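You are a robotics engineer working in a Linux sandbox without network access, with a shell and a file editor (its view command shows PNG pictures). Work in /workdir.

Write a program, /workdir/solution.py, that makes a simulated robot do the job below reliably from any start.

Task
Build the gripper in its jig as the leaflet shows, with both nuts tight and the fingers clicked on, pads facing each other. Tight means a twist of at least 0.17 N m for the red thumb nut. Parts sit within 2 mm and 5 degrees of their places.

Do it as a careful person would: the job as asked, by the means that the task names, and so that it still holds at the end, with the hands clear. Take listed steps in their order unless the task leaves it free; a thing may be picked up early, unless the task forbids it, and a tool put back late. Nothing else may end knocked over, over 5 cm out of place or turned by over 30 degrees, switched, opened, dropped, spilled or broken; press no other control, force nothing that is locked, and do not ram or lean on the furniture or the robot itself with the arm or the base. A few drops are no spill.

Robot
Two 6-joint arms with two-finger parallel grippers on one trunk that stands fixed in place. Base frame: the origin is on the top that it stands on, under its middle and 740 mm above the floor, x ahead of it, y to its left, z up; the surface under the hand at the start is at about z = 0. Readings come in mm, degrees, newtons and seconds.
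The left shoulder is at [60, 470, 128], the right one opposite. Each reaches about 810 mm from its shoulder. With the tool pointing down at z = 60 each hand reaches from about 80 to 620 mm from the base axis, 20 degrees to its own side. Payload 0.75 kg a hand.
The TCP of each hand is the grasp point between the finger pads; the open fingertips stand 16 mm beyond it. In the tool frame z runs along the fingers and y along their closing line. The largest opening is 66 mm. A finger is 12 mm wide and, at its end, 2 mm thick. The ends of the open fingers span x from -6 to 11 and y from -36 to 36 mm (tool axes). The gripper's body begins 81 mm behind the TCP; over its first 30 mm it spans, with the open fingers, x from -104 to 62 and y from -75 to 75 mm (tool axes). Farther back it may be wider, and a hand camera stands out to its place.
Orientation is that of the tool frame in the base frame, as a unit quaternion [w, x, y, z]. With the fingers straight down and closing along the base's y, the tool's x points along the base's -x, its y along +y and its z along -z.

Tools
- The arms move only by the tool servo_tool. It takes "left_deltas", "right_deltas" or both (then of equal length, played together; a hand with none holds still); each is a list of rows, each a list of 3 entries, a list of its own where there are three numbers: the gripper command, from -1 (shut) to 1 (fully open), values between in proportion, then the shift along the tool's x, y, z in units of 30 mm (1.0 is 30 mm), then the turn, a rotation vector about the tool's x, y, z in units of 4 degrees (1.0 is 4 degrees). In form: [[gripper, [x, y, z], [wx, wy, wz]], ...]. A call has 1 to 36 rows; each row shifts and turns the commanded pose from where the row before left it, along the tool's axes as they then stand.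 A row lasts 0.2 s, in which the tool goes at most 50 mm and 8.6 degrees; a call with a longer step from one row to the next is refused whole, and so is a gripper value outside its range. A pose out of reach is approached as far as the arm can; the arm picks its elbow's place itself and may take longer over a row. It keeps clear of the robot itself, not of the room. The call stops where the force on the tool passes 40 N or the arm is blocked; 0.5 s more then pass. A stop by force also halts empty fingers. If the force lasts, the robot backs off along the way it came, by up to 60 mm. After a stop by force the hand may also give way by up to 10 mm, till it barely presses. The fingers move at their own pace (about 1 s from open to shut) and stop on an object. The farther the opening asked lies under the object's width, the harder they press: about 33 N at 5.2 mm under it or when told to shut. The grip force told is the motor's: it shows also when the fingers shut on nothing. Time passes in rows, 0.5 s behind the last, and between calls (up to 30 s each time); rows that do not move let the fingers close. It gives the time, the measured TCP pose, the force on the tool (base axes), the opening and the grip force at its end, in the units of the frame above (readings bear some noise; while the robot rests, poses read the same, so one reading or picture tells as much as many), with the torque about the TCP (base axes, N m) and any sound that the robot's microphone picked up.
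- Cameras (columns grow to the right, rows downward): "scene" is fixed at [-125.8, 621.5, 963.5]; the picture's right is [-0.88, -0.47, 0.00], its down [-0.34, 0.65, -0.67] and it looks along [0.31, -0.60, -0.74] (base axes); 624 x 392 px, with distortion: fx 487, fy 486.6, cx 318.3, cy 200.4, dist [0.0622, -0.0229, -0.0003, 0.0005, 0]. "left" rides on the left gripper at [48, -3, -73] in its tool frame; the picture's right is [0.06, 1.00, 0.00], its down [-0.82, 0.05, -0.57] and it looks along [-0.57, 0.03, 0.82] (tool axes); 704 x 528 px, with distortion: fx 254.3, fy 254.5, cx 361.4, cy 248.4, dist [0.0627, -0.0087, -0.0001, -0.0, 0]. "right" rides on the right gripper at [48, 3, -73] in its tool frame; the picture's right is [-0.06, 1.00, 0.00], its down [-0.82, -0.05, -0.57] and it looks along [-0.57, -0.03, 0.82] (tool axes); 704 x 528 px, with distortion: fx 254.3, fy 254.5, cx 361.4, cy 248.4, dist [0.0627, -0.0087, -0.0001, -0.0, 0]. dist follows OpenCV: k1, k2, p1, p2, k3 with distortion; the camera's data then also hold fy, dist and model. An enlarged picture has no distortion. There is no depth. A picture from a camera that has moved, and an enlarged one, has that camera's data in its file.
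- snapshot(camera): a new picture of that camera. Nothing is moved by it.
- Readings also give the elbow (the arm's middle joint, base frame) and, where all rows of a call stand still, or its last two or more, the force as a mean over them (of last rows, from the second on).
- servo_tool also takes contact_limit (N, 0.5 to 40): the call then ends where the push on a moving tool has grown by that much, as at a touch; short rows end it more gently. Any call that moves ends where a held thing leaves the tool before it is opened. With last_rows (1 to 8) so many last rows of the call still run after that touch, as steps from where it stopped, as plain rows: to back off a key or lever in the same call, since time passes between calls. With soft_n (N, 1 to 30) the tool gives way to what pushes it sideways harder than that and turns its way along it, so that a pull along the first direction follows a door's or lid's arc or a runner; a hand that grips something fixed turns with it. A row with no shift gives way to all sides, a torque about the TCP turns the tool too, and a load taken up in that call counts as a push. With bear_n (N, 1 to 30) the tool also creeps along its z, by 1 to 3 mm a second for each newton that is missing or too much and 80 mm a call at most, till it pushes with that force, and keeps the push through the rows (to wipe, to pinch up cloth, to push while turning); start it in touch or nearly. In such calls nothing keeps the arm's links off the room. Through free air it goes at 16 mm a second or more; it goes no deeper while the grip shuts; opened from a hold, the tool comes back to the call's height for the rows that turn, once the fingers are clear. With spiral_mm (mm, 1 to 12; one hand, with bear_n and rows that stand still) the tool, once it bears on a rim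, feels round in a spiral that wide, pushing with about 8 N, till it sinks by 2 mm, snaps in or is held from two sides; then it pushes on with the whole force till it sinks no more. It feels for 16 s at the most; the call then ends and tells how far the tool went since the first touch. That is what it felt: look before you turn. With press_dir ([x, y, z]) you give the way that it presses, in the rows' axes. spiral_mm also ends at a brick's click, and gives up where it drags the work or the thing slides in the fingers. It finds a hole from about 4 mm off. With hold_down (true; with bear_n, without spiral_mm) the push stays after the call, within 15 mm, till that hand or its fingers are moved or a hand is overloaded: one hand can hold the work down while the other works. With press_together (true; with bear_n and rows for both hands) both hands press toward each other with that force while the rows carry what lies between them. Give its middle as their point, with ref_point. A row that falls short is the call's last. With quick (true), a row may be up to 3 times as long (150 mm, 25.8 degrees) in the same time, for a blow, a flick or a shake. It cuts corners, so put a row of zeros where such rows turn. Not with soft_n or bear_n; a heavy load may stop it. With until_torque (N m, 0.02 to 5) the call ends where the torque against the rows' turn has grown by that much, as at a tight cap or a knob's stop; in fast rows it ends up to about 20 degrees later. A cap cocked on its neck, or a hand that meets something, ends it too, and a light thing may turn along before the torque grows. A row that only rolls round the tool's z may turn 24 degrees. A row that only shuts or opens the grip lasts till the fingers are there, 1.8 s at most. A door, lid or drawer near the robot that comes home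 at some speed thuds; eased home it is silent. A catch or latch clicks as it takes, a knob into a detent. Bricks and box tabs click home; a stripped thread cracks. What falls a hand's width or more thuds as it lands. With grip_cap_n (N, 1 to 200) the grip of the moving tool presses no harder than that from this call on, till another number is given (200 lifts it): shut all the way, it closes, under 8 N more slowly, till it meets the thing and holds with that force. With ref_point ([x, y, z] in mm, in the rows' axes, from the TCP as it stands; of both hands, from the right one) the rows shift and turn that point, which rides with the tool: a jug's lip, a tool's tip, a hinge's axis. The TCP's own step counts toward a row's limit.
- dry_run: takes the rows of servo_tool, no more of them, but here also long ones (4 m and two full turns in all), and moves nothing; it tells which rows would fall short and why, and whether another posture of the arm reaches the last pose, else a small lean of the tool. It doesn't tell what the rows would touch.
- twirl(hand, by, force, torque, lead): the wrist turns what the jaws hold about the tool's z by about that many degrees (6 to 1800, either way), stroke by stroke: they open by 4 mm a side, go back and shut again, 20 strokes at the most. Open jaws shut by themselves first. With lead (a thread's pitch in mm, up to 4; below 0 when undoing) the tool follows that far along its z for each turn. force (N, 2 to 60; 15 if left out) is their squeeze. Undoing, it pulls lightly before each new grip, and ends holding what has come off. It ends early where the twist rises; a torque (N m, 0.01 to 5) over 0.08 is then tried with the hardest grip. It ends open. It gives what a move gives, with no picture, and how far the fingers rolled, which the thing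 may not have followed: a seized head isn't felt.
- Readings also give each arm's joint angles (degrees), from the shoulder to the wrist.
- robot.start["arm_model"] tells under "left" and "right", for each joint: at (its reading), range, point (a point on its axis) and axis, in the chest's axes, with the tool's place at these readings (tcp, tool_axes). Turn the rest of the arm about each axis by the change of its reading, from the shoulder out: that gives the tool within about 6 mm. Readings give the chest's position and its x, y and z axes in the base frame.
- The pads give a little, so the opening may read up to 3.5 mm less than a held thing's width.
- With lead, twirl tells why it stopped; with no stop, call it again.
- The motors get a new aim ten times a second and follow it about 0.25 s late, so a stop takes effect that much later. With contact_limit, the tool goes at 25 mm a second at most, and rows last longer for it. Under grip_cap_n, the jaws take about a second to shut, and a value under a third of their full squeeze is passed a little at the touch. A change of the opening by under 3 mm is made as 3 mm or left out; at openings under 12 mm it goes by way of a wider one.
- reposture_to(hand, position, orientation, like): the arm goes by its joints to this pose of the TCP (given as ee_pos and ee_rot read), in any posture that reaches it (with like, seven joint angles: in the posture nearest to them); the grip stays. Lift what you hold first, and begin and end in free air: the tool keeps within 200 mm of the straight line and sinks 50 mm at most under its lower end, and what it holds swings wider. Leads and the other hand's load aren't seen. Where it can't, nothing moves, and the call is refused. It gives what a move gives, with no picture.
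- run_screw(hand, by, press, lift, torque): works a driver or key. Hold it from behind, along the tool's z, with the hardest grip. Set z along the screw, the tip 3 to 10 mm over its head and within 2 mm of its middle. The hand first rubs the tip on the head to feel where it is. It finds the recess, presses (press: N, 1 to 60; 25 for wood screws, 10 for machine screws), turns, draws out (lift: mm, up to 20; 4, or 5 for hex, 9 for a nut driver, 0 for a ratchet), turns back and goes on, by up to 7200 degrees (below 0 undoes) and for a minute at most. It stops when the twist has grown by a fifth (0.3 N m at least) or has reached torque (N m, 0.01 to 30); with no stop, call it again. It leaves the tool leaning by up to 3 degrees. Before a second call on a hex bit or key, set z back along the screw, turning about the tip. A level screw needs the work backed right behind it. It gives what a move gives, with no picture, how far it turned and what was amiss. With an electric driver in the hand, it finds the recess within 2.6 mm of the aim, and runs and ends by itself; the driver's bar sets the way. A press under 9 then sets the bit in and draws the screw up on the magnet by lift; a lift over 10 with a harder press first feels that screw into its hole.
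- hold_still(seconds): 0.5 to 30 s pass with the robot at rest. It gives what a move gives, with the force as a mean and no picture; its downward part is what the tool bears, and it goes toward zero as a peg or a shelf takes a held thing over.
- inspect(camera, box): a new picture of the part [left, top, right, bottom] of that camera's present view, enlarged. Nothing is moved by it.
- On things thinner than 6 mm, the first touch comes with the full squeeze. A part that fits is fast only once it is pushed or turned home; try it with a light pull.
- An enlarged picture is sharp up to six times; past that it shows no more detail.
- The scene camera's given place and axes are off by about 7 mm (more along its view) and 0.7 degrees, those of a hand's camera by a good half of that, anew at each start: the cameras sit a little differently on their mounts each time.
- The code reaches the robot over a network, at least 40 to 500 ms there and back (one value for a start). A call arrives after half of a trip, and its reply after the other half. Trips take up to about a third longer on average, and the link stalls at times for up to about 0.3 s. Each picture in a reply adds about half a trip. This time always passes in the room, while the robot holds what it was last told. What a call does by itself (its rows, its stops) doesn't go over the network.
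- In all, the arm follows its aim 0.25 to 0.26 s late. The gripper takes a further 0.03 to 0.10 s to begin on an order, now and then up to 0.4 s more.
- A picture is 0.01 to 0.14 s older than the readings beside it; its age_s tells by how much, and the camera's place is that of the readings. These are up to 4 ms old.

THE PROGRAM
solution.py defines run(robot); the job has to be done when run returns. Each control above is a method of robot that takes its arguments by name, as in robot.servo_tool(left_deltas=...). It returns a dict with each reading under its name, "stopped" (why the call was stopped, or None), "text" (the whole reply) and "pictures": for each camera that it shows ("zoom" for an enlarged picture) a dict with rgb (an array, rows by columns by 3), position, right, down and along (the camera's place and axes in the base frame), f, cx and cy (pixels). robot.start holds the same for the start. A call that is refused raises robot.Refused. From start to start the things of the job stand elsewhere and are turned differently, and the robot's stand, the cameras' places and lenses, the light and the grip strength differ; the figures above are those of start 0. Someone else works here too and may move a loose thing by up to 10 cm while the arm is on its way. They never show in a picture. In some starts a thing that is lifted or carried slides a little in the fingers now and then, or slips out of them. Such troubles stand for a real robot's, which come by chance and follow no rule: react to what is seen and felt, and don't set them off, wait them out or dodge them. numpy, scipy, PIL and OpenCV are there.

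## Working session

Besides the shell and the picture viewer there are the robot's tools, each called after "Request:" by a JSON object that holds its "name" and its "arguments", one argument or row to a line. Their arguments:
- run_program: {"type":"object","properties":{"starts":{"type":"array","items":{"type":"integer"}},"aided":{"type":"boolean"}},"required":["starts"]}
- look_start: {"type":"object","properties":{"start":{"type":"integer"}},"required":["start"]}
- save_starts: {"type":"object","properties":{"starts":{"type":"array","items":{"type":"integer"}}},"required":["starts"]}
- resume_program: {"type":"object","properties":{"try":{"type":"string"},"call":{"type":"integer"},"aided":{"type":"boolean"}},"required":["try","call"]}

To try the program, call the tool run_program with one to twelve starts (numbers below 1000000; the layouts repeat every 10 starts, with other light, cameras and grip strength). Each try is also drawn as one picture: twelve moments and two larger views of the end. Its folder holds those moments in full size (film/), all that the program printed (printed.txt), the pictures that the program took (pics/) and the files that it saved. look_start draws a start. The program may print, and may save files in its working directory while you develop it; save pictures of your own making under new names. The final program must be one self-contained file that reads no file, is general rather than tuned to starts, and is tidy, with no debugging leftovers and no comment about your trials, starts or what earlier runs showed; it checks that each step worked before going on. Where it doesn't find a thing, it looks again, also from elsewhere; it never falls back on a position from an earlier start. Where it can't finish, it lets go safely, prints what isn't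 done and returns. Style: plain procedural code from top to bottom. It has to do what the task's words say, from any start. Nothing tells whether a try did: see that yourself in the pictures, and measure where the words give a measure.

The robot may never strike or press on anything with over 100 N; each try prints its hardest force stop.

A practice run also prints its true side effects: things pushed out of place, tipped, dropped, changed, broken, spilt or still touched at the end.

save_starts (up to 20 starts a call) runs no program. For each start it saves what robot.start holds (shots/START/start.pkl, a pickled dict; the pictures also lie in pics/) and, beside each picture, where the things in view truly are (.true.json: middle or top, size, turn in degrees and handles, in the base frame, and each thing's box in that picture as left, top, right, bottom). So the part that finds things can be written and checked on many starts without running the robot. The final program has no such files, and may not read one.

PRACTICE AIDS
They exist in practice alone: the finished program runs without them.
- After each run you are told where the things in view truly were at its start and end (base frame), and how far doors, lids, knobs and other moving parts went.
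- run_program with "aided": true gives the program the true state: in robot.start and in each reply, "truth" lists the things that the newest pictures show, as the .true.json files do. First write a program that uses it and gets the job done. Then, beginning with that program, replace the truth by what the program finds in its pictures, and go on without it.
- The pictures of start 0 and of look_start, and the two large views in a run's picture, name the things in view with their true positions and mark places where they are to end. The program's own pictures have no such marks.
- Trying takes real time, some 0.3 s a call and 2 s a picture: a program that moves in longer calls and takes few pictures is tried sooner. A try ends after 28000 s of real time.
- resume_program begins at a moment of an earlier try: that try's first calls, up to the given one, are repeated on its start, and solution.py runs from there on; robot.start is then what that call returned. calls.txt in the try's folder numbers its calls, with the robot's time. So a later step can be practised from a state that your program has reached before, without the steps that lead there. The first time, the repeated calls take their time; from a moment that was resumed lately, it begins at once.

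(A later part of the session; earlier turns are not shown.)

```bash
cd /workdir; cat dev/src/a_frames.py dev/src/b_shapes.py dev/src/c_vision.py
```

```text
"""Builds the small gripper in its jig.

The hand cameras first calibrate both arms on the jig and survey the bench. Each part is then
found, gripped, measured in the hand, lined up over its place, lowered and checked.
Lengths are in mm and angles in degrees; poses are 4 x 4 matrices.
"""
import functools
import itertools

import cv2
import numpy as np
from numpy.linalg import inv, norm
from scipy.optimize import least_squares
from scipy.spatial import ConvexHull
from scipy.spatial.transform import Rotation


class Trouble(Exception):
    """A step did not work out."""


# ---------------------------------------------------------------- poses

def frame(p=(0, 0, 0), R=np.eye(3)):
    T = np.zeros(np.broadcast_shapes(np.shape(p)[:-1], np.shape(R)[:-2]) + (4, 4))
    T[..., :3, :3], T[..., :3, 3], T[..., 3, 3] = R, p, 1
    return T


def shift(x, y, z):
    return frame((x, y, z))


def spin(axis, degrees):
    i, j = {'x': (1, 2), 'y': (2, 0), 'z': (0, 1)}[axis]
    c, s = np.cos(np.radians(degrees)), np.sin(np.radians(degrees))
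    T = np.zeros(np.shape(c) + (4, 4)) + np.eye(4)
    T[..., i, i], T[..., j, j], T[..., j, i], T[..., i, j] = c, c, s, -s
    return T


def twist(v):
    """The pose given by a shift and a rotation vector."""
    v = np.array(v, float)
    return frame(v[..., :3], Rotation.from_rotvec(v[..., 3:], degrees=True).as_matrix())


def untwist(T):
    return np.concatenate([T[..., :3, 3], Rotation.from_matrix(T[..., :3, :3]).as_rotvec(degrees=True)], -1)


def carry(T, points):
    return np.asarray(points, float) @ T[..., :3, :3].swapaxes(-1, -2) + T[..., None, :3, 3]


def place_of(T):
    return T[..., :3, 3]


def gap_between(A, B):
    """The shift and turn from A to B, along the outer frame's axes."""
    return untwist(frame(place_of(B) - place_of(A), B[..., :3, :3] @ A[..., :3, :3].swapaxes(-1, -2)))


def raised(T, height):
    return frame(np.multiply.outer(height, (0, 0, 1))) @ T


SAME = np.eye(4)
DOWN = spin('y', 180)
BOTH = (1, -1)


# ---------------------------------------------------------------- shapes

def box(x0, x1, y0, y1, z0, z1):
    return np.array(list(itertools.product((x0, x1), (y0, y1), (z0, z1))), float)


def disc(x, y, r, z, n=20):
    a = np.arange(n) * 2 * np.pi / n
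    return np.c_[x + r * np.cos(a), y + r * np.sin(a), np.full(n, z)]


def turned(x, y, *profile):
    return np.vstack([disc(x, y, r, z) for r, z in profile])


def square(half, z):
    return np.array([(-half, -half, z), (half, -half, z), (half, half, z), (-half, half, z)])


def rounded(half, r, z0, z1):
    arc = disc(half - r, half - r, r, 0, 16)[:5]
    return np.vstack([arc * [sx, sy, 0] + [0, 0, z] for sx in BOTH for sy in BOTH for z in (z0, z1)])


def mirrored(points, axis):
    flip = np.where(np.arange(3) == axis, -1, 1)
    return np.vstack([points, np.multiply(points, flip)]).astype(float)


def depth_in(m, points):
    """How far points lie outside a model (below zero: inside)."""
    return np.maximum.reduceat(points @ m['planes'][:, :3].T + m['planes'][:, 3], m['first'], axis=-1).min(-1)


def model(solids, rims=(), step=1.5):
    """Convex solids and the rims of holes, as face planes and as samples along the edges."""
    planes, rows = [], []

    def sample(a, b, n1, n2, rim):
        length = norm(b - a)
        n = max(1, int(length / step))
        rows.extend((*(a + t * (b - a)), *((b - a) / length), *n1, *n2, length / n, rim)
                    for t in (np.arange(n) + .5) / n)

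    for points in solids:
        hull = ConvexHull(points)
        planes.append(np.unique(hull.equations.round(4) + 0.0, axis=0))
        normals = hull.equations[:, :3]
        for (i, k), j in np.ndenumerate(hull.neighbors):
            if j > i and normals[i] @ normals[j] < .9999:
                sample(*points[np.delete(hull.simplices[i], k)], normals[i], normals[j], 0)
    for points, side in rims:
        for a, b in zip(points, np.roll(points, 1, 0)):
            sample(a, b, (0, 0, side), (0, 0, side), 1)
    corners = np.vstack(solids)
    m = dict(solids=solids, planes=np.vstack(planes), first=np.cumsum([0] + [len(p) for p in planes[:-1]]),
             corners=corners, low=corners.min(0), high=corners.max(0))
    P, D, n1, n2, length, rim = np.split(np.array(rows), [3, 6, 9, 12, 13], axis=1)
    rim, smooth = rim[:, 0] > 0, (n1 * n2).sum(1) > .85
    a, b, c = (depth_in(m, P + .1 * d) < 0 for d in (n1 - n2, n2 - n1, n1 + n2))
    keep = rim | ~c & (smooth | ~(a | b))
    m.update(P=P[keep], D=D[keep], n1=n1[keep], n2=n2[keep], length=length[keep, 0], crease=(rim | ~smooth)[keep])
    return m


def skin(solids, step):
    """Points spread over the faces of convex solids."""
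    points = []
    for solid in solids:
        for a, b, c in solid[ConvexHull(solid).simplices]:
            n = int(max(norm(a - b), norm(b - c), norm(c - a)) / step) + 1
            points += [(a * i + b * j + c * (n - i - j)) / n for i in range(n + 1) for j in range(n + 1 - i)]
    points = np.vstack(list(solids) + [points])
    spread = points[np.unique(np.round(points / step), axis=0, return_index=True)[1]]
    return np.unique(np.vstack([spread] + [s for s in solids if len(s) < 20]), axis=0)


def jig_shape():
    solids = [box(-92, 92, -42, 42, 0, 9.7)]
    for s in BOTH:
        solids.append(box(s * 65.5, s * 73.1, -25.5, 25.5, 9, 15.3))
        for u in BOTH:
            solids += [box(s * 45, s * 73.1, u * 24.5, u * 32.1, 9, 15.3), turned(s * 83, u * 32, (5, 9), (5, 14.9))]
    return model(solids, step=2.5)


def plate_shape():
    studs = [turned(s * 53, 0, (2.9, 11), (2.9, 71), (2, 72)) for s in BOTH]
    return model([box(-65, 65, -24, 24, 0, 12.5)] + studs, [(square(17.8, 12.5), 1)])


def motor_shape():
    return model([rounded(17.5, 2.8, 0, 7), rounded(16.9, 2.8, 6, 27), rounded(17.5, 2.8, 26, 33),
                  turned(0, 0, (3, 32), (3, 54.1), (2.1, 55))])


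def body_shape():
    walls = [box(-65, 65, s * 20.4, s * 24, 33, 44.5) for s in BOTH]
    islands = [box(s * 16, s * 65, -10, 10, 33, 44.5) for s in BOTH]
    holes = [(disc(s * 53, 0, 3.3, 44.5), 1) for s in BOTH] + [(disc(0, 0, 5, 34), 1)]
    return model([box(-65, 65, -24, 24, 0, 34)] + walls + islands, holes)


def pinion_shape():
    tooth = mirrored([(9.1, 1.14, 0), (13.6, .59, 0), (9.1, 1.14, 8.7), (13.6, .59, 8.7), (9.1, .8, 10),
                      (12.9, .4, 10)], 1)
    teeth = [carry(spin('z', 30 * k), tooth) for k in range(12)]
    return model([turned(0, 0, (9.7, 0), (9.7, 10)), turned(0, 0, (6.7, 9), (6.7, 20))] + teeth,
                 [(disc(0, 0, 3.3, 20), 1)], step=1)


def rack_shape():
    tooth = mirrored([(2.6, -.4, 0), (.7, -4.7, 0), (2.6, -.4, 8.1), (.7, -4.7, 8.1), (1.2, -.4, 9.6),
                      (.4, -3.7, 9.6)], 0)
    teeth = [tooth + [(k - 3.5) * 6.283, 0, 0] for k in range(8)]
    return model([box(-25.8, 27, -.7, 5, 0, 9.6), box(13, 27, -1.9, 5, 9.59, 20.5), box(15, 25, -1, 4, 19, 32)]
                 + teeth, step=1)


def cover_shape():
    rails = [box(-65, 65, s * 20.5, s * 24, 0, 7.5) for s in BOTH]
    ends = [box(s * 41, s * 65, -24, 24, 0, 7.5) for s in BOTH]
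    holes = [(disc(x, 0, r, z), side) for x, r in ((-53, 3.3), (0, 7.5), (53, 3.3)) for z, side in ((7.5, 1), (0, -1))]
    return model([box(-65, 65, -12.5, 12.5, 0, 7.5)] + rails + ends, holes)


def nut_shape():
    return model([turned(0, 0, (6.5, 0), (6.5, 7)), turned(0, 0, (11, 6), (11, 13), (10.1, 14))],
                 [(disc(0, 0, 3.25, 14), 1), (disc(0, 0, 3.25, 0), -1)], step=1)


def finger_shape():
    blade = mirrored([(-6.7, 9, 15), (9, 9, 15), (-1.4, 9, 58), (-6.7, 9, 58)], 1)
    socket = np.array([(-5.2, 13.65, 0), (5.2, 13.65, 0), (5.2, 19.4, 0), (-5.2, 19.4, 0)])
    return model([box(-9, 9, -9, 23.5, 0, 16), blade, box(-9.7, -5.7, -8, 8, 33, 57)], [(socket, -1)], step=1)


SHAPES = dict(jig=jig_shape(), plate=plate_shape(), motor=motor_shape(), body=body_shape(), pinion=pinion_shape(),
              rack=rack_shape(), cover=cover_shape(), nut=nut_shape(), finger=finger_shape())
SKINS = {kind: skin(m['solids'], 7) for kind, m in SHAPES.items()}

JAW = [np.array([(5, 0, 16.5), (-5, 0, 16.5), (5, 1.8, 16.5), (-5, 1.8, 16.5), (16.5, 6, -36), (17.5, 22, -36),
                 (-27, 8, -55), (-27, 26, -55), (16.5, 8.5, -62), (16.5, 26, -62), (-24, 9, -62), (-24, 26, -62)]),
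       np.array([(x, y, z) for x, z in ((16, -37), (22, -43), (22, -50), (19, -64), (10, -64)) for y in (8, 27)], float),
       box(-22, 20, 8, 30, -82, -62)]
JAWS = {s: model([solid * [1, s, 1] for solid in JAW], step=50) for s in BOTH}
JAW_POINTS = np.vstack([skin(JAW[:1], 5), skin(JAW[1:], 10)])
PALM_POINTS = skin([box(-20, 20, -69, 69, -105, -81), box(-25, 25, -28, 28, -215, -105), box(20, 62, -10, 10, -90, -70),
                    box(-104, -55, -22, 22, -130, -86), box(-55, -20, -14, 14, -135, -105)], 14)
PADDING = np.r_[np.tile(np.where(JAW_POINTS[:, 2] < -30, 2, 0), 2), np.full(len(PALM_POINTS), 6)]
MAST = model([turned(0, 0, (50.5, 0), (50.5, 45)), box(-31, 31, -31, 31, 40, 62), turned(0, 0, (30, 60), (30, 90)),
              box(-24, 22, -25, 25, 88, 115), np.vstack([disc(-5, 0, 18, 100), disc(-140, 0, 18, 600)])], step=50)
ARM_FOOT = model([turned(0, 0, (102, 0), (102, 25)), turned(0, 0, (68, 20), (68, 150))], step=50)
FIXED = [(MAST, SAME)] + [(ARM_FOOT, shift(60, 470 * s, 0)) for s in BOTH]

# ---------------------------------------------------------------- fitting models to pictures

def pixel(view, points):
    """Where points given in the camera's frame lie in the picture."""
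    return points[..., :2] / points[..., 2:] * view['f'] + view['centre']


def hidden(points, m, T, grow):
    """Which points (camera frame) lie behind the model that stands at T (camera frame)."""
    back, planes = inv(T), m['planes']
    here = carry(back, points) @ planes[:, :3].T + planes[:, 3] - grow
    eye = planes[:, :3] @ place_of(back) + planes[:, 3] - grow
    with np.errstate(all='ignore'):
        t = here / (here - eye)
    enter = np.maximum.reduceat(np.where(here > 0, np.where(eye > 0, 2, t), 0), m['first'], axis=1)
    leave = np.minimum.reduceat(np.where((here <= 0) & (eye > 0), t, 1), m['first'], axis=1)
    return (enter < leave).any(1)


def in_sight(view, points, others):
    """Which points (camera frame) are inside the picture and behind none of the others."""
    u = pixel(view, points)
    seen = (points[:, 2] > 5) & (u > 3).all(1) & (u < view['size'] - 4).all(1)
    back = inv(view['T'])
    for m, T, grow in others:
        if seen.any():
            seen[seen] = ~hidden(points[seen], m, back @ T, grow)
    return seen


def outline(view, m, T, others):
    """The edge samples that show with the model at T."""
    local = inv(view['T']) @ T
    ray = place_of(inv(local)) - m['P']
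    front1, front2 = (ray * m['n1']).sum(1) > 0, (ray * m['n2']).sum(1) > 0
    i = np.flatnonzero((front1 != front2) | m['crease'] & front1)
    return i[in_sight(view, carry(local, m['P'][i]), [(m, T, -.06), *others])]


def nearest_edges(view, points, directions, reach):
    """For each sample: the nearest strong edge across it, its normal, its weight and the pixels per mm."""
    u = pixel(view, points)
    along = pixel(view, points + .1 * directions) - u
    scale = norm(along, axis=1) + 1e-9
    along /= scale[:, None]
    normal = np.c_[-along[:, 1], along[:, 0]]
    steps = np.arange(-np.ceil(reach) - 2, np.ceil(reach) + 3)
    profile = 0
    for k in (-1.5, 0, 1.5):
        at = (u[:, None] + normal[:, None] * steps[:, None] + k * along[:, None]).astype(np.float32)
        profile = profile + cv2.remap(view['image'], at, None, cv2.INTER_LINEAR, borderMode=cv2.BORDER_REPLICATE) / 3
    slope = norm(profile[:, 2:] - profile[:, :-2], axis=2) / 2
    a, b, c = slope[:, :-2], slope[:, 1:-1], slope[:, 2:]
    peak = (b > a) & (b >= c)
    offset = steps[2:-2] + np.where(peak, .5 * (a - c) / np.minimum(a - 2 * b + c, -1e-9), 0)
    contrast = np.where(peak, b / (profile[:, 2:-2].mean(2) + 25), 0)
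    contrast[contrast < .008] = 0
    best = np.arange(len(u)), (contrast / (contrast + .04) * np.exp(-.5 * (offset / reach / .6) ** 2)).argmax(1)
    return u + normal * offset[best][:, None], normal, contrast[best] / (contrast[best] + .03), scale * 10


def fit(view, m, T, others, doubt, reaches=(12, 8, 5, 3, 2), prior=None, axes=SAME):
    """Pulls a model onto the picture's edges. doubt is how far off the prior pose may be, along and about the
    axes. Gives the pose, the share of its edges that were found, and how firmly they hold it."""
    prior = T if prior is None else prior
    give = np.kron(np.eye(2), axes[:3, :3]) / doubt
    back, stiffness = inv(view['T']), give @ give.T
    grain = max(1, view['f'] / norm(carry(back @ T, m['P']), axis=1).mean() / 3)  # the models are good to 1/3 mm
    for n, reach in enumerate(np.multiply(reaches, grain)):
        if n % 2 == 0:
            i = outline(view, m, T, others)
            if len(i) < 12:
                return T, 0, np.zeros((6, 6))
        local = back @ T
        found, normal, weight, scale = nearest_edges(view, carry(local, m['P'][i]), m['D'][i] @ local[:3, :3].T, reach)
        share, spread = np.minimum(m['length'][i] * scale / 5, 1), reach / 4
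        for _ in range(4):
            P = carry(back @ T, m['P'][i])
            miss = ((found - pixel(view, P)) * normal).sum(1)
            G = np.c_[normal, -(normal * P[:, :2]).sum(1) / P[:, 2]] * view['f'] / P[:, 2:] @ back[:3, :3]
            J = np.c_[G, np.radians(np.cross(m['P'][i] @ T[:3, :3].T, G))]
            W = weight * share / (1 + (miss / spread) ** 2) ** 2 / spread ** 2 / 4
            firm = J.T @ (J * W[:, None])
            step = twist(np.linalg.solve(firm + stiffness, J.T @ (W * miss) + stiffness @ gap_between(T, prior)))
            T = frame(place_of(T) + place_of(step), step[:3, :3] @ T[:3, :3])
    return T, (share * np.minimum(weight / .4, 1) * np.exp(-.5 * (miss / grain) ** 2)).sum() / share.sum(), firm


def fit_well(view, m, T, others, doubt, prior=None, axes=SAME, tries=6, good=.85):
    """The best of several fits begun around T."""
    prior = T if prior is None else prior
    scatter = np.random.default_rng(0)
    best = fit(view, m, T, others, doubt, prior=prior, axes=axes)
    for _ in range(tries):
        if best[1] >= good:
            break
        step = twist(np.kron(np.eye(2), axes[:3, :3]) @ (scatter.normal(size=6) * np.minimum(doubt, 2)))
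        start = frame(place_of(best[0]) + place_of(step), step[:3, :3] @ best[0][:3, :3])
        best = max(best, fit(view, m, start, others, doubt, prior=prior, axes=axes), key=lambda result: result[1])
    return best


def edge_maps(view, scale):
    """Edge strength in eight directions, in the picture shrunk by scale."""
    if scale not in view['edges']:
        image = np.log(cv2.resize(view['image'], None, fx=scale, fy=scale, interpolation=cv2.INTER_AREA) + 25)
        gx, gy = cv2.Sobel(image, -1, 1, 0) / 8, cv2.Sobel(image, -1, 0, 1) / 8
        maps = np.array([norm(gx * float(np.cos(a)) + gy * float(np.sin(a)), axis=2) for a in np.arange(8) * np.pi / 8])
        maps = np.maximum(maps - .8 * np.roll(maps, 4, 0), 0)
        maps /= maps + .03
        view['edges'][scale] = np.array([cv2.GaussianBlur(g, (0, 0), .8) - .7 * cv2.blur(g, (11, 11)) for g in maps])
    return view['edges'][scale]


def grid(span, step, axes=np.eye(3)[:2]):
    ticks = np.arange(-round(span / step), round(span / step) + 1) * step
    return np.stack(np.meshgrid(*[ticks] * len(axes)), -1).reshape(-1, len(axes)) @ axes


def search(view, m, poses, offsets, step, others):
    """Tries each pose at each offset; gives the score and the best place of each pose, the best first."""
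    back, results = inv(view['T']), []
    scale = 2 ** min(0, np.round(2 * np.log2(1.5 * (back @ poses[0])[2, 3] / step / view['f'])) / 2)
    maps = edge_maps(view, scale)
    for T in poses:
        i = outline(view, m, T, others)
        if len(i) < 12:
            continue
        P = carry(back @ T, m['P'][i])
        along = pixel(view, P + .1 * m['D'][i] @ (back @ T)[:3, :3].T) - pixel(view, P)
        run = np.cumsum(norm(along, axis=1) * m['length'][i])
        j = np.searchsorted(run, (np.arange(150) + .5) / 150 * run[-1])
        way = np.round(np.arctan2(along[j, 1], along[j, 0]) / np.pi * 8 + 4).astype(int) % 8
        u = np.floor((pixel(view, P[j] + (offsets @ back[:3, :3].T)[:, None]) + .5) * scale).astype(int)
        inside = (u >= 0).all(2) & (u < maps.shape[:0:-1]).all(2)
        u[~inside] = 0
        scores = (maps[way, u[..., 1], u[..., 0]] * inside).mean(1)
        results.append((scores.max(), frame(offsets[scores.argmax()]) @ T))
    return sorted(results, key=lambda result: -result[0])


def yawed(T, degrees):
    """T turned about the upright through its origin."""
    return frame(place_of(T), (spin('z', degrees) @ T)[..., :3, :3])
```

```bash
cd /workdir; cat dev/src/d_arm.py dev/src/e_look.py dev/src/f_find.py
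```

```text
# ---------------------------------------------------------------- the arms

SIDES = {'left': 1, 'right': -1}
JOINT_AXES = 'zyyzyz'
JOINT_RANGE = np.array([(-150, 150), (-80, 76), (17, 160), (-115, 115), (14, 121), (-169, 169)])
FRICTION = np.array([.16, .95, .42, .13, .18, .22])  # how far each joint trails its aim
SCATTER = np.array([.08, .12, .18, .11, .14, .1])  # and by how much it misses a step
# What is calibrated for each arm: joint offsets, joint sag, the camera's mount, the arm's foot.
FLAW_SIZE = np.array([1.2, .7, .7, 2, 1.5, 1.5] + [.001, .08, .08, .08, .08, .001] + [3, 3, 3, .4, .4, .4] + [.7] * 3)

robot = None
arms = {}
world = {}


def new_arm(hand):
    points = np.array(robot.start['arm_model'][hand]['point'])
    shoulder, elbow, wrist = points[[1, 3, 5]]
    tcp = np.array(robot.start['arm_model'][hand]['tcp'])
    picture = robot.start['pictures'][hand]
    arm = dict(hand=hand, side=SIDES[hand], shoulder=shoulder + [0, 0, robot.start['chest position'][2]],
               links=(0, 0, norm(elbow - shoulder), norm(wrist - elbow), 0, norm(tcp - wrist)),
               lens={key: picture[key] for key in ('f', 'cx', 'cy', 'dist')}, size=np.array(picture['rgb'].shape[1::-1]),
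               flaws=np.zeros(len(FLAW_SIZE)), skew=np.zeros(3), grip=1, held=None, busy=False)
    take_readings(arm, robot.start)
    arm['mount'] = inv(arm['reading']) @ camera_frame(picture)
    arm['aim'] = arm['q']
    return arm


def camera_frame(picture):
    axes = np.c_[picture['right'], picture['down'], picture['along']]
    return frame(picture['position'], Rotation.from_matrix(axes).as_matrix())


def take_readings(arm, reply):
    hand = arm['hand']
    arm['reading'] = frame(reply[hand + '_ee_pos'], Rotation.from_quat(np.roll(reply[hand + '_ee_rot'], -1)).as_matrix())
    arm['q'] = solve(arm, frame(arm['skew']) @ arm['reading'])
    arm['gap'] = reply[hand + '_finger_gap']


def chain(arm, q):
    """The frames of the six joints; the last is the tool's."""
    frames = [frame(arm['shoulder'])]
    for j, (axis, length) in enumerate(zip(JOINT_AXES, arm['links'])):
        frames.append(frames[-1] @ shift(0, 0, length) @ spin(axis, q[..., j]))
    return frames[1:]


def solve(arm, T):
    """The joint angles for a tool pose, elbow up."""
    _, _, upper, fore, _, tool = arm['links']
    x, y, z = np.moveaxis(place_of(T) - tool * T[..., :3, 2] - arm['shoulder'], -1, 0)
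    elbow = np.arccos(np.clip((x * x + y * y + z * z - upper ** 2 - fore ** 2) / (2 * upper * fore), -1, 1))
    waist = np.arctan2(y, x)
    shoulder = np.arctan2(np.hypot(x, y), z) - np.arctan2(fore * np.sin(elbow), upper + fore * np.cos(elbow))
    R = spin('y', -np.degrees(shoulder + elbow)) @ spin('z', -np.degrees(waist)) @ T
    return np.degrees(np.stack([waist, shoulder, elbow, np.arctan2(R[..., 1, 2], R[..., 0, 2]),
                                np.arccos(np.clip(R[..., 2, 2], -1, 1)), np.arctan2(R[..., 2, 1], -R[..., 2, 0])], -1))


def jacobian(arm, q, point):
    """How a point riding on the tool (tool frame) shifts and turns for a degree of each joint."""
    frames = chain(arm, q)
    axes = np.stack([T[..., :3, 'xyz'.index(axis)] for T, axis in zip(frames, JOINT_AXES)], -2)
    levers = carry(frames[-1], [point]) - np.stack([place_of(T) for T in frames], -2)
    return np.concatenate([np.radians(np.cross(axes, levers)), axes], -1).swapaxes(-1, -2)


def bend(arm, q):
    """By how much the joints truly stand off their readings."""
    return arm['flaws'][:6] - arm['flaws'][6:12] * np.degrees(jacobian(arm, q, (-10, 0, -120))[..., 2, :]) / 100


def tool_at(arm, q=None):
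    """The true pose of the tool at these joint readings."""
    q = arm['q'] if q is None else q
    return frame(arm['flaws'][18:]) @ chain(arm, q + bend(arm, q))[-1]


def camera_mount(arm):
    return arm['mount'] @ twist(arm['flaws'][12:18])


def joints_for(arm, T):
    """The joint readings at which the tool truly has this pose."""
    q = solve(arm, frame(-arm['flaws'][18:]) @ T)
    return q - bend(arm, q)


def in_reach(arm, T):
    q = joints_for(arm, T)
    return ((q > JOINT_RANGE[:, 0]) & (q < JOINT_RANGE[:, 1])).all(-1)


# ---------------------------------------------------------------- looking

def aim_view(view):
    """Gives a view its true camera pose and the place of the hand's own fingers."""
    arm = arms[view['hand']]
    view['tool'] = tool_at(arm, view['q'])
    view['T'] = view['tool'] @ camera_mount(arm)
    view['above'] = {}
    view['fixed'] = [(JAWS[s], view['tool'] @ shift(0, s * view['gap'] / 2, 0), 2.) for s in BOTH] + [(MAST, SAME, 4.)]
    return view


def make_view(arm, picture):
    camera = camera_frame(picture)
    return aim_view(dict(hand=arm['hand'], camera=camera, reading=arm['reading'], gap=arm['gap'], edges={},
                         q=solve(arm, camera @ inv(arm['mount'])), f=picture['f'],
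                         centre=np.array([picture['cx'], picture['cy']]), size=np.array(picture['rgb'].shape[1::-1]),
                         image=cv2.GaussianBlur(picture['rgb'].astype(np.float32), (0, 0), .8)))


def look(arm, points=None, margin=8):
    """A picture from the hand, enlarged on the given points."""
    lens, size = arm['lens'], arm['size']
    middle, half = size / 2, size / 2
    if points is not None:
        P = carry(inv(tool_at(arm) @ camera_mount(arm)), points)
        ahead = np.maximum(P[:, 2:], 20)
        rays = np.vstack([(P[:, :2] + s * margin) / ahead for s in BOTH]).clip(-1.5, 1.5)
        u = rays * (1 + lens['dist'][0] * (rays ** 2).sum(1, keepdims=True)) * lens['f'] + [lens['cx'], lens['cy']]
        low, high = u.min(0).clip(0, size), u.max(0).clip(0, size)
        half = size / 2 * np.clip(((high - low) / size).max(), max(lens['f'] / ahead.mean() / 7, 1 / 6), 1)
        middle = ((low + high) / 2).clip(half, size - half)
    reply = robot.inspect(camera=arm['hand'], box=[int(round(v)) for v in (*(middle - half), *(middle + half))])
    view = make_view(arm, reply['pictures']['zoom'])
    arm['q'] = view['q']
    follow_hand(arm)
    return view


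def match_readings(arm, views):
    """Finds the camera's given mount, and the small offset between its given place and the pose readings."""
    tools, cameras = (np.array([view[key] for view in views]) for key in ('reading', 'camera'))
    A = np.vstack([np.c_[T[:3, :3], np.eye(3)] for T in tools] + [np.c_[np.zeros((3, 3)), np.diag([.2, .2, 2])]])
    answer = np.linalg.lstsq(A, np.r_[(place_of(cameras) - place_of(tools)).ravel(), 0, 0, 0], rcond=None)[0]
    turn = Rotation.from_matrix((inv(tools) @ cameras)[:, :3, :3]).mean().as_matrix()
    arm['mount'], arm['skew'] = frame(answer[:3], turn), answer[3:]
    for view in views:
        view['q'] = solve(arm, view['camera'] @ inv(arm['mount']))


def note_jig(view, T, firm):
    """Keeps a measured pose of the jig, with its weights, for the calibration."""
    spread = inv(firm + 1e-3 * np.eye(6)) * 4 + np.diag([.15, .15, .15, .05, .05, .04]) ** 2
    view['jig'] = inv(view['T']) @ T
    view['weights'] = np.linalg.cholesky(inv(spread)).T


def calibrate(views):
    """Finds the flaws of both arms, and the jig's place, that best explain all sightings of the jig."""
    n = len(FLAW_SIZE)
    sets = [(arm, [view for view in views if view['hand'] == hand and 'jig' in view]) for hand, arm in arms.items()]
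    data = [[np.array([view[key] for view in seen]) for key in ('q', 'jig', 'weights')] for _, seen in sets]

    def misses(x):
        world['jig'] = shift(x[0], x[1], 0) @ spin('z', x[2])
        out = []
        for (arm, seen), (q, jig, weights), flaws in zip(sets, data, x[3:].reshape(2, n)):
            arm['flaws'] = flaws * FLAW_SIZE
            if seen:
                miss = (weights @ gap_between(world['jig'], tool_at(arm, q) @ camera_mount(arm) @ jig)[..., None])[..., 0]
                out.append((miss / (1 + (miss ** 2).sum(1, keepdims=True) / 25) ** .3).ravel())
        return np.concatenate(out + [x[3:]])

    start = np.concatenate([untwist(world['jig'])[[0, 1, 5]]] + [arm['flaws'] / FLAW_SIZE for arm in arms.values()])
    misses(least_squares(misses, start, method='lm', ftol=1e-4, max_nfev=1500).x)
    for view in views:
        aim_view(view)


# ---------------------------------------------------------------- finding the parts

# For each kind: how many there are, its colours, after what turn it is the same again, and how it lies at first.
KINDS = dict(jig=(1, ('dark',), 180, SAME), body=(1, ('light',), 180, SAME), plate=(1, ('light',), 180, SAME),
             cover=(1, ('dark',), 180, SAME), finger=(2, ('orange', 'dark'), 360, spin('y', 103.4)),
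             motor=(1, ('light', 'dark'), 90, SAME), pinion=(1, ('brass',), 30, SAME), nut=(2, ('red',), 18, SAME),
             rack=(2, ('light', 'dark'), 360, SAME))
ON_BENCH = (20, 20, .8, .4, .4, 20)
CELL = 4
BENCH = np.stack(np.meshgrid(np.arange(-300, 600, CELL), np.arange(-600, 600, CELL), [0.], indexing='ij'), -1)[:, :, 0]

parts = []


def resting(kind, turn):
    """The part turned so and set on the bench, its middle over the origin."""
    corners = carry(turn, SHAPES[kind]['corners'])
    low, high = corners.min(0), corners.max(0)
    return shift(*-(low + high)[:2] / 2, -low[2]) @ turn


def middle(part):
    m = SHAPES[part['kind']]
    return carry(part['T'], [(m['low'] + m['high']) / 2])[0]


def around(view, *left_out):
    """All that may hide something in this view."""
    return view['fixed'] + [(SHAPES[part['kind']], part['T'], .3) for part in parts
                            if not any(part is other for other in left_out)]


def from_above(view, layer, height):
    """A layer of the picture, laid out on the bench's grid at this height."""
    if height not in view['above']:
        P = carry(inv(view['T']), BENCH + [0, 0, height])
        near = (P[..., 2:] > 20) & (norm(P, axis=-1, keepdims=True) < 520)
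        view['above'][height] = np.where(near, pixel(view, P), -9).astype(np.float32)
    return cv2.remap(layer.astype(np.float32), view['above'][height], None, cv2.INTER_LINEAR)


def silhouette(view, things, rim=5):
    mask = np.zeros(view['size'][::-1], np.uint8)
    for m, T, _ in things:
        for solid in m['solids']:
            P = carry(inv(view['T']) @ T, solid)
            if P[:, 2].max() > 3:
                P[:, 2] = np.maximum(P[:, 2], 3)
                cv2.fillConvexPoly(mask, cv2.convexHull(pixel(view, P).clip(-2e4, 2e4).astype(np.int32)), 1)
    return cv2.dilate(mask, np.ones((rim, rim))) > 0


def colours(view):
    """Sorts the pixels by how they differ from the blue bench top."""
    if 'colours' not in view:
        red, green, blue = np.log(np.moveaxis(view['image'], 2, 0) + 5)
        tones = np.array([blue - red, green - (red + blue) / 2, (red + green + blue) / 3])
        sample = tones[:, ~silhouette(view, view['fixed']) & (tones[2] > np.percentile(tones[2], 75) - .7)]
        sample = sample[:, sample[0] >= np.percentile(sample[0], 88) - .1]
        cold, hue, bright = tones - np.median(sample, 1)[:, None, None]
        warm = cold < -.5
        dark = ~warm & ((bright < -.7) | (bright < -.35) & (cold < -.11))
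        red, brass = warm & (hue < .2 * cold), warm & (hue > -.035 * cold)
        view['colours'] = dict(red=red, brass=brass, orange=warm & ~red & ~brass, dark=dark,
                               light=~warm & ~dark & (cold < -.11), bench=~dark & (cold >= -.11))
    return view['colours']


def likely_places(view, kind, rest):
    """Where a patch of the part's colour and size lies, with bench top around it."""
    _, names, period, _ = KINDS[kind]
    corners = carry(rest, SHAPES[kind]['corners'])
    half, height = corners.max(0)[:2], 8 if kind == 'plate' else min(round(corners[:, 2].max() / 8) * 4, 24)
    if 'off bench' not in view['above']:
        view['above']['off bench'] = off_bench(view)
    known, layers = silhouette(view, around(view)) | view['above']['off bench'], colours(view)
    own, first, bench = (from_above(view, layer, height) for layer in (
        np.any([layers[name] for name in names], 0) & ~known, layers[names[0]] & ~known, layers['bench'] | known))
    if first.sum() < 3:
        return []
    first = cv2.blur(first, (int(half.max() / CELL) | 1,) * 2) > .1
    patch = grid(norm(half) + 20, CELL)
    side = int(round(len(patch) ** .5))
    yaws = np.arange(0, 180, 15) if np.ptp(half) > 2 else np.arange(0, period, 30)
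    scores = []
    for yaw in yaws:
        out = (np.abs(carry(spin('z', -yaw), patch)[:, :2]) - half).max(1).reshape(side, side).T
        inside, outside = (cv2.filter2D(layer, -1, (mask / mask.sum()).astype(np.float32))
                           for layer, mask in ((own, out < 0), (bench, (out > 4) & (out < 20))))
        scores.append(inside * outside * first)
    best, which = np.max(scores, 0), np.argmax(scores, 0)
    places = []
    while best.max() > .2 and len(places) < 4:
        cell = np.unravel_index(best.argmax(), best.shape)
        places.append((best.max(), view, frame(BENCH[cell]) @ spin('z', yaws[which[cell]])))
        best[norm(BENCH - BENCH[cell], axis=2) < half.max() + 10] = 0
    return places


def likeness(view, kind, T, others):
    """How well the colours in and around the part's outline suit it, and how much of it shows."""
    layers, known = colours(view), silhouette(view, others) | view['above'].get('off bench', False)
    inside, wider = (silhouette(view, [(SHAPES[kind], T, 0)], rim) & ~known for rim in (1, 21))
    ring = wider & ~silhouette(view, [(SHAPES[kind], T, 0)], 9)
    whole = dict(view, centre=view['centre'] + 5e3, size=view['size'] + 1e4)
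    shown = len(outline(view, SHAPES[kind], T, others)) / max(1, len(outline(whole, SHAPES[kind], T, [])))
    filled = (inside & ~layers['bench']).sum() / max(inside.sum(), 1)
    clear = (ring & layers['bench']).sum() / max(ring.sum(), 1)
    return min(1, shown + .2) * min(1, filled + .3) * min(1, clear + .25)


def match(view, kind, spot, rest, doubt=ON_BENCH):
    """Fits the part near a likely place."""
    m, others = SHAPES[kind], around(view)
    period = KINDS[kind][2] if rest[2, 2] ** 2 > .99 else 360
    turns = np.arange(0, period, 10) if period <= 30 else np.add.outer(np.arange(0, period, 180), (-16, -8, 0, 8, 16))
    span = 30 if norm(m['high'] - m['low']) > 100 else 16
    results = search(view, m, spot @ spin('z', turns.ravel()) @ rest, grid(span, 2), 2, others)
    starts = [T for _, T in results[:1]] + [T for _, T in results[1:] if T[:2, :3].ravel() @ results[0][1][:2, :3].ravel() < 0][:1]
    fits = [fit(view, m, T, others, doubt, (8, 5, 3, 2)) for T in starts]
    return [dict(kind=kind, T=T, score=quality * likeness(view, kind, T, others), firm=firm, view=view, fitted=False)
            for T, quality, firm in fits]


def overlaps(part):
    m = SHAPES[part['kind']]
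    return any((depth_in(SHAPES[other['kind']], carry(inv(other['T']) @ part['T'], m['P'][::5])) < 0).mean() > .05
               for other in parts)


def find(views, kind, rests, doubt=ON_BENCH):
    """Matches for a part of this kind that is not yet known, the best first."""
    places = [(*place, rest) for rest in rests for view in views for place in likely_places(view, kind, rest)]
    found = []
    for n, (_, view, spot, rest) in enumerate(sorted(places, key=lambda place: -place[0])[:8 + 2 * len(rests)]):
        found += [part for part in match(view, kind, spot, rest, doubt) if part['score'] > .3 and not overlaps(part)]
        if any(part['score'] > .88 - .04 * n for part in found):
            break
    return sorted(found, key=lambda part: -part['score'])


def map_bench(views):
    """Finds the bench top, and how high the large unknown things on it (the leaflet) can be."""
    seen = np.any([from_above(view, colours(view)['bench'] & ~silhouette(view, view['fixed']), 0) > .9 for view in views], 0)
    _, labels, stats, _ = cv2.connectedComponentsWithStats(seen.astype(np.uint8))
    world['bare'] = labels == 1 + stats[1:, cv2.CC_STAT_AREA].argmax()
    top = cv2.fillConvexPoly(np.zeros(seen.shape, np.uint8), cv2.convexHull(cv2.findNonZero(world['bare'].astype(np.uint8))), 1) > 0
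    unknown = (~seen & (distances(BENCH + [0, 0, 3], obstacles()) > 12)).astype(np.uint8)
    large = cv2.morphologyEx(unknown, cv2.MORPH_OPEN, cv2.getStructuringElement(cv2.MORPH_ELLIPSE, (25, 25)))
    world['off bench'] = (large > 0) | ~top
    large = cv2.dilate(large, np.ones((5, 5)))
    world['heights'] = np.minimum(2 * CELL * cv2.distanceTransform(large, cv2.DIST_L2, 5), 280) * leaflet_side(top, large)


def leaflet_side(top, large):
    """The large unknown patches that stand on the bench top, as against the floor around it."""
    inner = cv2.morphologyEx(top * large, cv2.MORPH_OPEN, np.ones((11, 11)))
    return cv2.dilate(inner, np.ones((21, 21))) * large


def off_bench(view):
    """The pixels that look past the free bench top."""
    rows, columns = np.indices(view['size'][::-1])
    rays = np.dstack([(np.dstack([columns, rows]) - view['centre']) / view['f'], np.ones(rows.shape)]) @ view['T'][:3, :3].T
    ground = place_of(view['T']) + rays * view['T'][2, 3] / np.maximum(-rays[..., 2:], 1e-3)
    cells = ((ground - BENCH[0, 0])[..., 1::-1] / CELL).astype(np.float32)
    return cv2.remap(world['off bench'].astype(np.uint8), cells, None, cv2.INTER_NEAREST, borderValue=1) > 0
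```

```bash
cd /workdir; cat dev/src/g_move.py dev/src/h_plan.py
```

```text
# ---------------------------------------------------------------- moving

def read(reply):
    for arm in arms.values():
        take_readings(arm, reply)
        follow_hand(arm)
    return reply


def follow_hand(arm):
    if arm['held']:
        arm['held']['T'] = tool_at(arm) @ arm['hold']


def rows_through(arm, aims):
    poses = chain(arm, np.vstack([arm['aim'], aims]))[-1]
    return [[arm['grip'], (step[:3] / 30).tolist(), (step[3:] / 4).tolist()] for step in untwist(inv(poses[:-1]) @ poses[1:])]


def between(arm, a, b, length=40, turn=7.5):
    """Joint poses from a to b, in steps no longer than this."""
    poses = chain(arm, np.linspace(a, b, 7))[-1]
    steps = gap_between(poses[:-1], poses[1:])
    n = int(6 * max(norm(steps[:, :3], axis=1).max() / length, norm(steps[:, 3:], axis=1).max() / turn)) + 1
    return np.linspace(a, b, n + 1)[1:]


def servo(arm, rows, **options):
    return read(robot.servo_tool(**{arm['hand'] + '_deltas': rows}, **options))


def send(arm, aims, **options):
    """Takes the motors' aim through these joint poses."""
    aims = np.vstack([between(arm, a, b, 49, 8.4) for a, b in zip([arm['aim'], *aims], aims)])
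    for first in range(0, len(aims), 36):
        reply = servo(arm, rows_through(arm, aims[first:first + 36]), **options)
        arm['aim'] = arm['q'] if reply['stopped'] else aims[first:first + 36][-1]
        if reply['stopped']:
            break
    return reply


def drive(arm, goals, pressing=False):
    """Takes the joints through the goals. The aim leads each joint by its friction, and what a joint
    then misses in free air shows where the aim really was."""
    start = expected = arm['q']
    aims, way = [arm['aim']], np.zeros(6)
    for goal in goals:
        moves = np.abs(goal - expected) > .012
        way = np.where(moves, np.sign(goal - expected), way)
        expected = np.where(moves, goal, expected)
        aims.append(np.where(moves, goal + way * FRICTION, aims[-1]))
    reply = send(arm, aims[1:] + aims[-1:] * 2 + ([] if pressing else [expected]))
    if pressing:
        return reply
    if reply['stopped']:
        raise Trouble('the arm was stopped: ' + reply['stopped'])
    miss = arm['q'] - expected
    if norm(place_of(tool_at(arm)) - place_of(tool_at(arm, expected))) > 25 or 'out of reach' in reply['text']:
        send(arm, [arm['q']])
        raise Trouble('the arm fell short')
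    arm['aim'] = arm['aim'] + miss * np.abs(way) * np.interp(np.abs(expected - start), (0, 3, 20), (.25, .45, .7))
    return reply


def line(arm, T, step=20):
    """Joint poses along a straight line of the tool."""
    here = tool_at(arm)
    move = gap_between(here, T)
    n = int(max(norm(move[:3]) / step, norm(move[3:]) / 4)) + 1
    steps = twist(np.outer(np.arange(1, n + 1) / n, move))
    goals = joints_for(arm, frame(place_of(here) + place_of(steps), steps[:, :3, :3] @ here[:3, :3]))
    return goals.clip(*JOINT_RANGE.T)


def lift(arm, height, step=20):
    drive(arm, line(arm, raised(tool_at(arm), height), step))


def shoulder_step(arm, q, point, height):
    """The turn of the shoulder alone that raises the point by this much."""
    return np.eye(6)[1] * height / jacobian(arm, q, point)[2, 1]


def settle(arm, T, point, above=0, within=.4):
    """Brings a point of the tool exactly to its place at T, or to where the shoulder alone can lower it there."""
    goal = joints_for(arm, T)
    goal = goal + shoulder_step(arm, goal, point, above)
    J = jacobian(arm, goal, point)
    sideways = J - np.outer(J[:, 1], J[2] / J[2, 1])
    sideways[2] = J[2]
    J = sideways / np.array([within, within, .5 + above / 3, 2 * within, 2 * within, within])[:, None]
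    choices = np.array(list(itertools.product((0, 1), repeat=6)))
    for _ in range(7):
        miss = J @ (goal - arm['q'])
        steps = np.linalg.pinv(J * choices[:, None]) @ miss * choices
        best = (((miss - steps @ J.T) ** 2).sum(1) + choices @ (.4 * (J * SCATTER) ** 2).sum(0) + .1 * choices.sum(1)).argmin()
        if norm(miss) < 1.3 or best == 0:
            break
        drive(arm, [arm['q'] + steps[best]])


def set_jaws(arm, gap):
    grip = float(np.clip(gap / 33 - 1, -1, 1))
    if grip != arm['grip']:
        arm['grip'] = grip
        servo(arm, [[grip, [0, 0, 0], [0, 0, 0]]])


def hand_points(gap):
    return np.vstack([(JAW_POINTS + [0, gap / 2, 0]) * [1, s, 1] for s in BOTH] + [PALM_POINTS])


def obstacles(*left_out):
    return [(SHAPES[part['kind']], part['T']) for part in parts if not any(part is other for other in left_out)] + FIXED


def distances(points, things):
    """How far each point lies from the nearest of these things; 99 where none is near."""
    flat = points.reshape(-1, 3)
    gaps = np.full(len(flat), 99.)
    for m, T in things:
        corners = carry(T, m['corners'])
        near = np.flatnonzero(flat[:, 2] < corners[:, 2].max() + 45)
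        near = near[((flat[near] > corners.min(0) - 45) & (flat[near] < corners.max(0) + 45)).all(1)]
        gaps[near] = np.minimum(gaps[near], depth_in(m, carry(inv(T), flat[near])))
    return gaps.reshape(points.shape[:-1])


def over_bench(points):
    """How high points lie over the bench and the unknown things on it."""
    cell = np.round((points[..., :2] - BENCH[0, 0, :2]) / CELL).astype(int).clip(0, np.array(BENCH.shape[:2]) - 1)
    return points[..., 2] - world['heights'][cell[..., 0], cell[..., 1]]


def room_for(arm, q, gap, things):
    """How far the hand and forearm keep from these things, and from the bench, at each joint pose."""
    frames = chain(arm, q)
    forearm = carry(frames[3], [(0, 0, -along) for along in range(0, 200, 25)])
    points = np.concatenate([carry(tool_at(arm, q), hand_points(gap)), forearm], -2)
    padding = np.r_[PADDING, [35] * 8]
    return (distances(points, things) - padding).min(-1), (over_bench(points) - padding).min(-1)


def robot_allows(arm, path):
    picks = np.unique(np.linspace(0, len(path) - 1, 30).round().astype(int))
    return robot.dry_run(**{arm['hand'] + '_deltas': rows_through(arm, path[picks])})['text']


def route_is_clear(arm, corners):
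    path = np.vstack([corners[:1]] + [between(arm, a, b, 12, 5) for a, b in zip(corners, corners[1:])])
    things, tools = obstacles(arm['held']), tool_at(arm, path)
    room = np.minimum(*room_for(arm, path, arm['gap'], things))
    if arm['held']:
        points = carry(tools @ arm['hold'], SKINS[arm['held']['kind']])
        room = np.minimum(room, np.minimum(distances(points, things), over_bench(points)).min(-1))
    from_ends = [end + .15 * norm(place_of(tools) - place_of(T), axis=1) for end, T in zip(room[[0, -1]], tools[[0, -1]])]
    return (room > np.minimum(np.minimum(*from_ends) - 3, 16)).all() and 'every row is in reach' in robot_allows(arm, path)


def travel(arm, T):
    """Takes the hand to T through free air: directly, over the things, or drawn in toward the shoulder."""
    for other in arms.values():
        if other is not arm and other['busy']:
            park(other)

    def via(pose, height, radius):
        out = place_of(pose)[:2] - arm['shoulder'][:2]
        spot = arm['shoulder'][:2] + out * min(1, radius / norm(out))
        return joints_for(arm, frame([*spot, height], pose[:3, :3])).clip(*(JOINT_RANGE + [2, -2]).T)

    here, top = tool_at(arm), max(tool_at(arm)[2, 3], T[2, 3])
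    routes = [[]] + [[via(here, top + up, 999), via(T, top + up, 999)] for up in (0, 40, 80, 130)]
    routes += [[via(*end, radius) for end, radius in zip([(here, height)] * 2 + [(T, height)] * 2, (999, near, near, 999))]
               for height in (top + 20, max(top + 60, 200)) for near in (400, 300)]
    for route in routes:
        corners = [arm['q'], *route, joints_for(arm, T)]
        if route_is_clear(arm, corners):
            arm['busy'] = True
            for corner in corners[1:]:
                if np.abs(corner - arm['q']).max() > 1 or corner is corners[-1]:
                    drive(arm, between(arm, arm['q'], corner))
            return
    raise Trouble('no clear way for the hand')


def park(arm):
    arm['busy'] = False
    travel(arm, shift(250, 390 * arm['side'], 240) @ spin('z', -25 * arm['side']) @ DOWN)
    arm['busy'] = False


# ---------------------------------------------------------------- choosing grips

TIP = 16.5
HOVER = 60
LOW_POINTS = [(5, 0, TIP), (-5, 0, TIP), (68, 0, -66), (-110, 0, -82)]
# Where each kind can be gripped: the closing line's turn from the part's y, the width there, the middles of the
# gripped faces, how far beyond them the fingertips may end, and a handicap.
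HOLDS = dict(
    plate=[(0, 48, [(x, 0, 6) for x in (0, -18, 18, -34, 34)], (-1, 1.5, 4), 0),
           (90, 5.8, [(-53, 0, 50), (53, 0, 50)], (6,), 8)],
    motor=[(0, 35, [(0, 0, 24), (-9, 0, 24), (9, 0, 24)], (3, 12), 0)],
    body=[(0, 48, [(x, 0, 34) for x in (0, -18, 18, -36, 36)], (2, 14), 0)],
    pinion=[(0, 13.4, [(0, 0, 15)], (2, 2.9), 0)],
    rack=[(0, 6.9, [(20, 1.55, 16)], (1, 3.5), 0), (90, 14, [(20, 1.55, 16)], (1, 3.5), 1)],
    cover=[(0, 48, [(x, 0, 4) for x in (0, -18, 18, -36, 36)], (-1, .8, 2.6), 0)],
    nut=[(0, 22, [(0, 0, 10)], (3, 7), 0)],
    finger=[(0, 32.5, [(0, 7.25, 8)], (2, 6), 0), (0, 18, [(-1, 0, 24)], (3, 8), 0), (90, 18, [(0, 16, 8)], (2, 6), 2)])
# How far above its place a part first meets what takes it.
ENTRY = dict(plate=5.6, motor=4, body=59.5, pinion=17, rack=10.5, cover=21.5, nut=7.5, finger=11.5)


def weight_middle(kind):
    solids = SHAPES[kind]['solids']
    return np.average([solid.mean(0) for solid in solids], 0, [ConvexHull(solid).volume for solid in solids])


def same_turns(kind):
    return spin('z', np.arange(0, 360, max(KINDS[kind][2], 30)))


@functools.cache
def rests_of(kind):
    """The ways a part can lie on the bench, the usual one first."""
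    corners, centre, rests = SHAPES[kind]['corners'], weight_middle(kind), [KINDS[kind][3]]
    for plane in np.unique(ConvexHull(corners).equations.round(3), axis=0):
        turn = frame(R=Rotation.align_vectors([0, 0, -1], plane[:3])[0].as_matrix())
        feet = carry(turn, corners - centre)
        height = -feet[:, 2].min()
        feet = feet[feet[:, 2] < .4 - height, :2]
        steady = -ConvexHull(feet, qhull_options='QJ').equations[:, 2].max() > .04 * height
        turns = spin('z', np.arange(0, 360, KINDS[kind][2] if KINDS[kind][2] > 30 else 3))
        if steady and height < 35 and all(((rest @ turns)[:, 2, :3] @ turn[2, :3]).max() < .98 for rest in rests):
            long = np.linalg.eigh(np.cov(carry(turn, SKINS[kind])[:, :2].T))[1][:, 1]
            rests.append(spin('z', -np.degrees(np.arctan2(long[1], long[0]))) @ turn)
    return [resting(kind, turn) for turn in rests]


@functools.cache
def grips_of(kind):
    """All grips on a part: the tool's pose in the part's frame, the width gripped and the grip's handicap."""
    m, centre, grips = SHAPES[kind], weight_middle(kind), []
    pad = np.stack(np.meshgrid([-4, -2, 0, 2, 4], [1], TIP - np.arange(.5, 20)), -1).reshape(-1, 3)
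    for turn, width, middles, depths, handicap in HOLDS[kind]:
        pads = np.array([pad * [1, s * (width / 2 - min(1.2, width / 8)), 1] for s in BOTH])
        for spot, depth, tilt, flip in itertools.product(middles, depths, np.arange(0, 360, 12), (0, 180)):
            tool = frame(spot) @ spin('z', turn) @ spin('y', tilt) @ spin('z', flip) @ shift(0, 0, depth - TIP)
            touch = (depth_in(m, carry(tool, pads)) < 0).sum(1).min()
            if touch >= 8 and (depth_in(m, carry(tool, hand_points(opening(width)))) - PADDING).min() > 2:
                lever = norm((centre - spot)[:2]) * norm(m['high'] - m['low']) / 2500
                grips.append(dict(tool=tool, width=width, cost=handicap + 40 / touch + lever))
    return grips


def opening(width):
    return min(max(width + 9, 15), 66)


def strain(arm, tools, hover):
    """How awkward these tool poses are for the arm; endless where they are out of reach."""
    lean = np.degrees(np.arccos(-tools[..., 2, 2].clip(-1, 1)))
    cost = np.full(lean.shape, np.inf)
    fair = (lean < 63) & (np.abs(tools[..., 2, 1]) < .3)
    q = np.array([joints_for(arm, raised(tools[fair], height)) for height in (0, hover)])
    spare = np.minimum(q - JOINT_RANGE[:, 0], JOINT_RANGE[:, 1] - q).min(0)
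    cost[fair] = np.where(spare.min(-1) > 2, (lean[fair] / 30) ** 2 + 15 / spare.min(-1).clip(1), np.inf)
    return cost


def crowding(arm, part, pose, grip, hover):
    """How tight it is for the hand to come down to a part at this pose; endless where it doesn't fit."""
    q = joints_for(arm, raised(pose @ grip['tool'], np.linspace(0, hover, 6)))
    things, bench = (room.min() for room in room_for(arm, q, opening(grip['width']), obstacles(part)))
    return 8 / things if things > 1.2 and bench > 1.2 else np.inf


def free_spots(part):
    """Roomy places on the bench to set a part down, among them one that both arms reach."""
    room = CELL * cv2.distanceTransform(world['bare'].astype(np.uint8), cv2.DIST_L2, 5)
    for other in parts:
        if other is not part:
            room = np.minimum(room, CELL * cv2.distanceTransform((~footprint(other, 0)).astype(np.uint8), cv2.DIST_L2, 5))
    reach = np.array([norm(BENCH[..., :2] - arm['shoulder'][:2], axis=-1) for arm in arms.values()])
    room[(reach.min(0) < 250) | (reach.min(0) > 530) | (room < norm(np.ptp(SHAPES[part['kind']]['corners'], 0)) / 2 + 8)] = 0
    spots = []
    for wanted in [reach.max(0) < 560] + [True] * 6:
        cell = np.unravel_index((room * wanted).argmax(), room.shape)
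        if (room * wanted)[cell] > 0:
            spots.append(BENCH[cell])
            room[norm(BENCH - BENCH[cell], axis=2) < 90] = 0
    return np.reshape(spots, (-1, 3))


def footprint(part, rim):
    mask = np.zeros(BENCH.shape[:2], np.uint8)
    cells = (carry(part['T'], SHAPES[part['kind']]['corners']) - BENCH[0, 0])[:, 1::-1] / CELL
    cv2.fillConvexPoly(mask, cv2.convexHull(cells.round().astype(np.int32)), 1)
    return cv2.dilate(mask, np.ones((2 * rim + 1,) * 2)) > 0


def stops_for(part, rests):
    turned_rests = spin('z', np.arange(0, 360, 30))[:, None] @ np.array(rests)
    return (frame(free_spots(part))[:, None, None] @ turned_rests).reshape(-1, 4, 4)


def plan(part, place):
    """The first leg of the easiest way to bring a part to its place, by way of the bench where one grip won't do.
    Gives the arm, the grip, the part's pose as that grip counts it, where to put it, and whether that is its place."""
    kind, turns = part['kind'], same_turns(part['kind'])
    grips, n = grips_of(kind), len(turns)
    options = list(itertools.product(arms.values(), grips))
    handicaps = np.array([3 + grip['cost'] + 2 * grip.get(arm['hand'], 0) for arm, grip in options])
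    rests = [resting(kind, SAME), resting(kind, frame(R=part['T'][:3, :3]))]
    for extra in ([], rests_of(kind)):
        stops = stops_for(part, (rests[:1] if part['T'][2, 2] > .99 else rests) + extra)
        poses = np.concatenate([part['T'] @ turns, place @ turns, stops])
        hovers = np.r_[[HOVER] * n, [ENTRY[kind] + 20] * n, [HOVER] * len(stops)]
        tools = poses[:, None] @ np.array([grip['tool'] for grip in grips])
        cost = np.hstack([np.vstack([strain(arm, tools[a:b], hovers[a] - 15) for a, b in ((0, n), (n, 2 * n), (2 * n, None))])
                          for arm in arms.values()])
        cost[np.tile(carry(tools, LOW_POINTS)[..., 2].min(-1) < 1.2, 2)] = np.inf
        checks = np.zeros(cost.shape, int)
        while legs := cheapest_legs(cost, handicaps, n):
            ends = [(i, g) for a, g, b in legs for i in (a, b)]
            level = min(checks[end] for end in ends)
            if level == 2:
                a, g, b = legs[0]
                return *options[g], poses[a], poses[b], len(legs) == 1
            for i, g in ends:
                if checks[i, g] == level:
                    checks[i, g] += 1
                    arm, grip = options[g]
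                    cost[i, g] += (crowding, self_crowding)[level](arm, part, poses[i], grip, hovers[i])
    raise Trouble(f'no way to bring the {kind} to its place')


def self_crowding(arm, part, pose, grip, hover):
    """Endless where the robot won't take its hand so near to itself."""
    q = joints_for(arm, raised(pose @ grip['tool'], np.linspace(hover, 0, 4)))
    if room_for(arm, q, 66, FIXED)[0].min() > 30:
        return 0
    return np.inf if 'row' in robot_allows(arm, q).replace('every row', '') else 0


def cheapest_legs(cost, handicaps, n):
    """The cheapest chain of (from, grip, to) from one of the first n poses to one of the next n."""
    reached, history, best = np.where(np.arange(len(cost)) < n, 0, np.inf), [], (np.inf, 0, 0)
    for count in range(4):
        taken = reached[:, None] + cost
        put = taken.min(0) + handicaps + cost
        history.append((taken.argmin(0), put.argmin(1)))
        reached = put.min(1)
        best = min(best, (reached[n:2 * n].min(), count + 1, n + reached[n:2 * n].argmin()), key=lambda b: b[0])
        reached[:2 * n] = np.inf
        if reached.min() + handicaps.min() >= best[0]:
            break
    legs, end = [], best[2]
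    for starts, grips in history[:best[1]][::-1]:
        legs.insert(0, (starts[grips[end]], grips[end], end))
        end = legs[0][0]
    return legs
```

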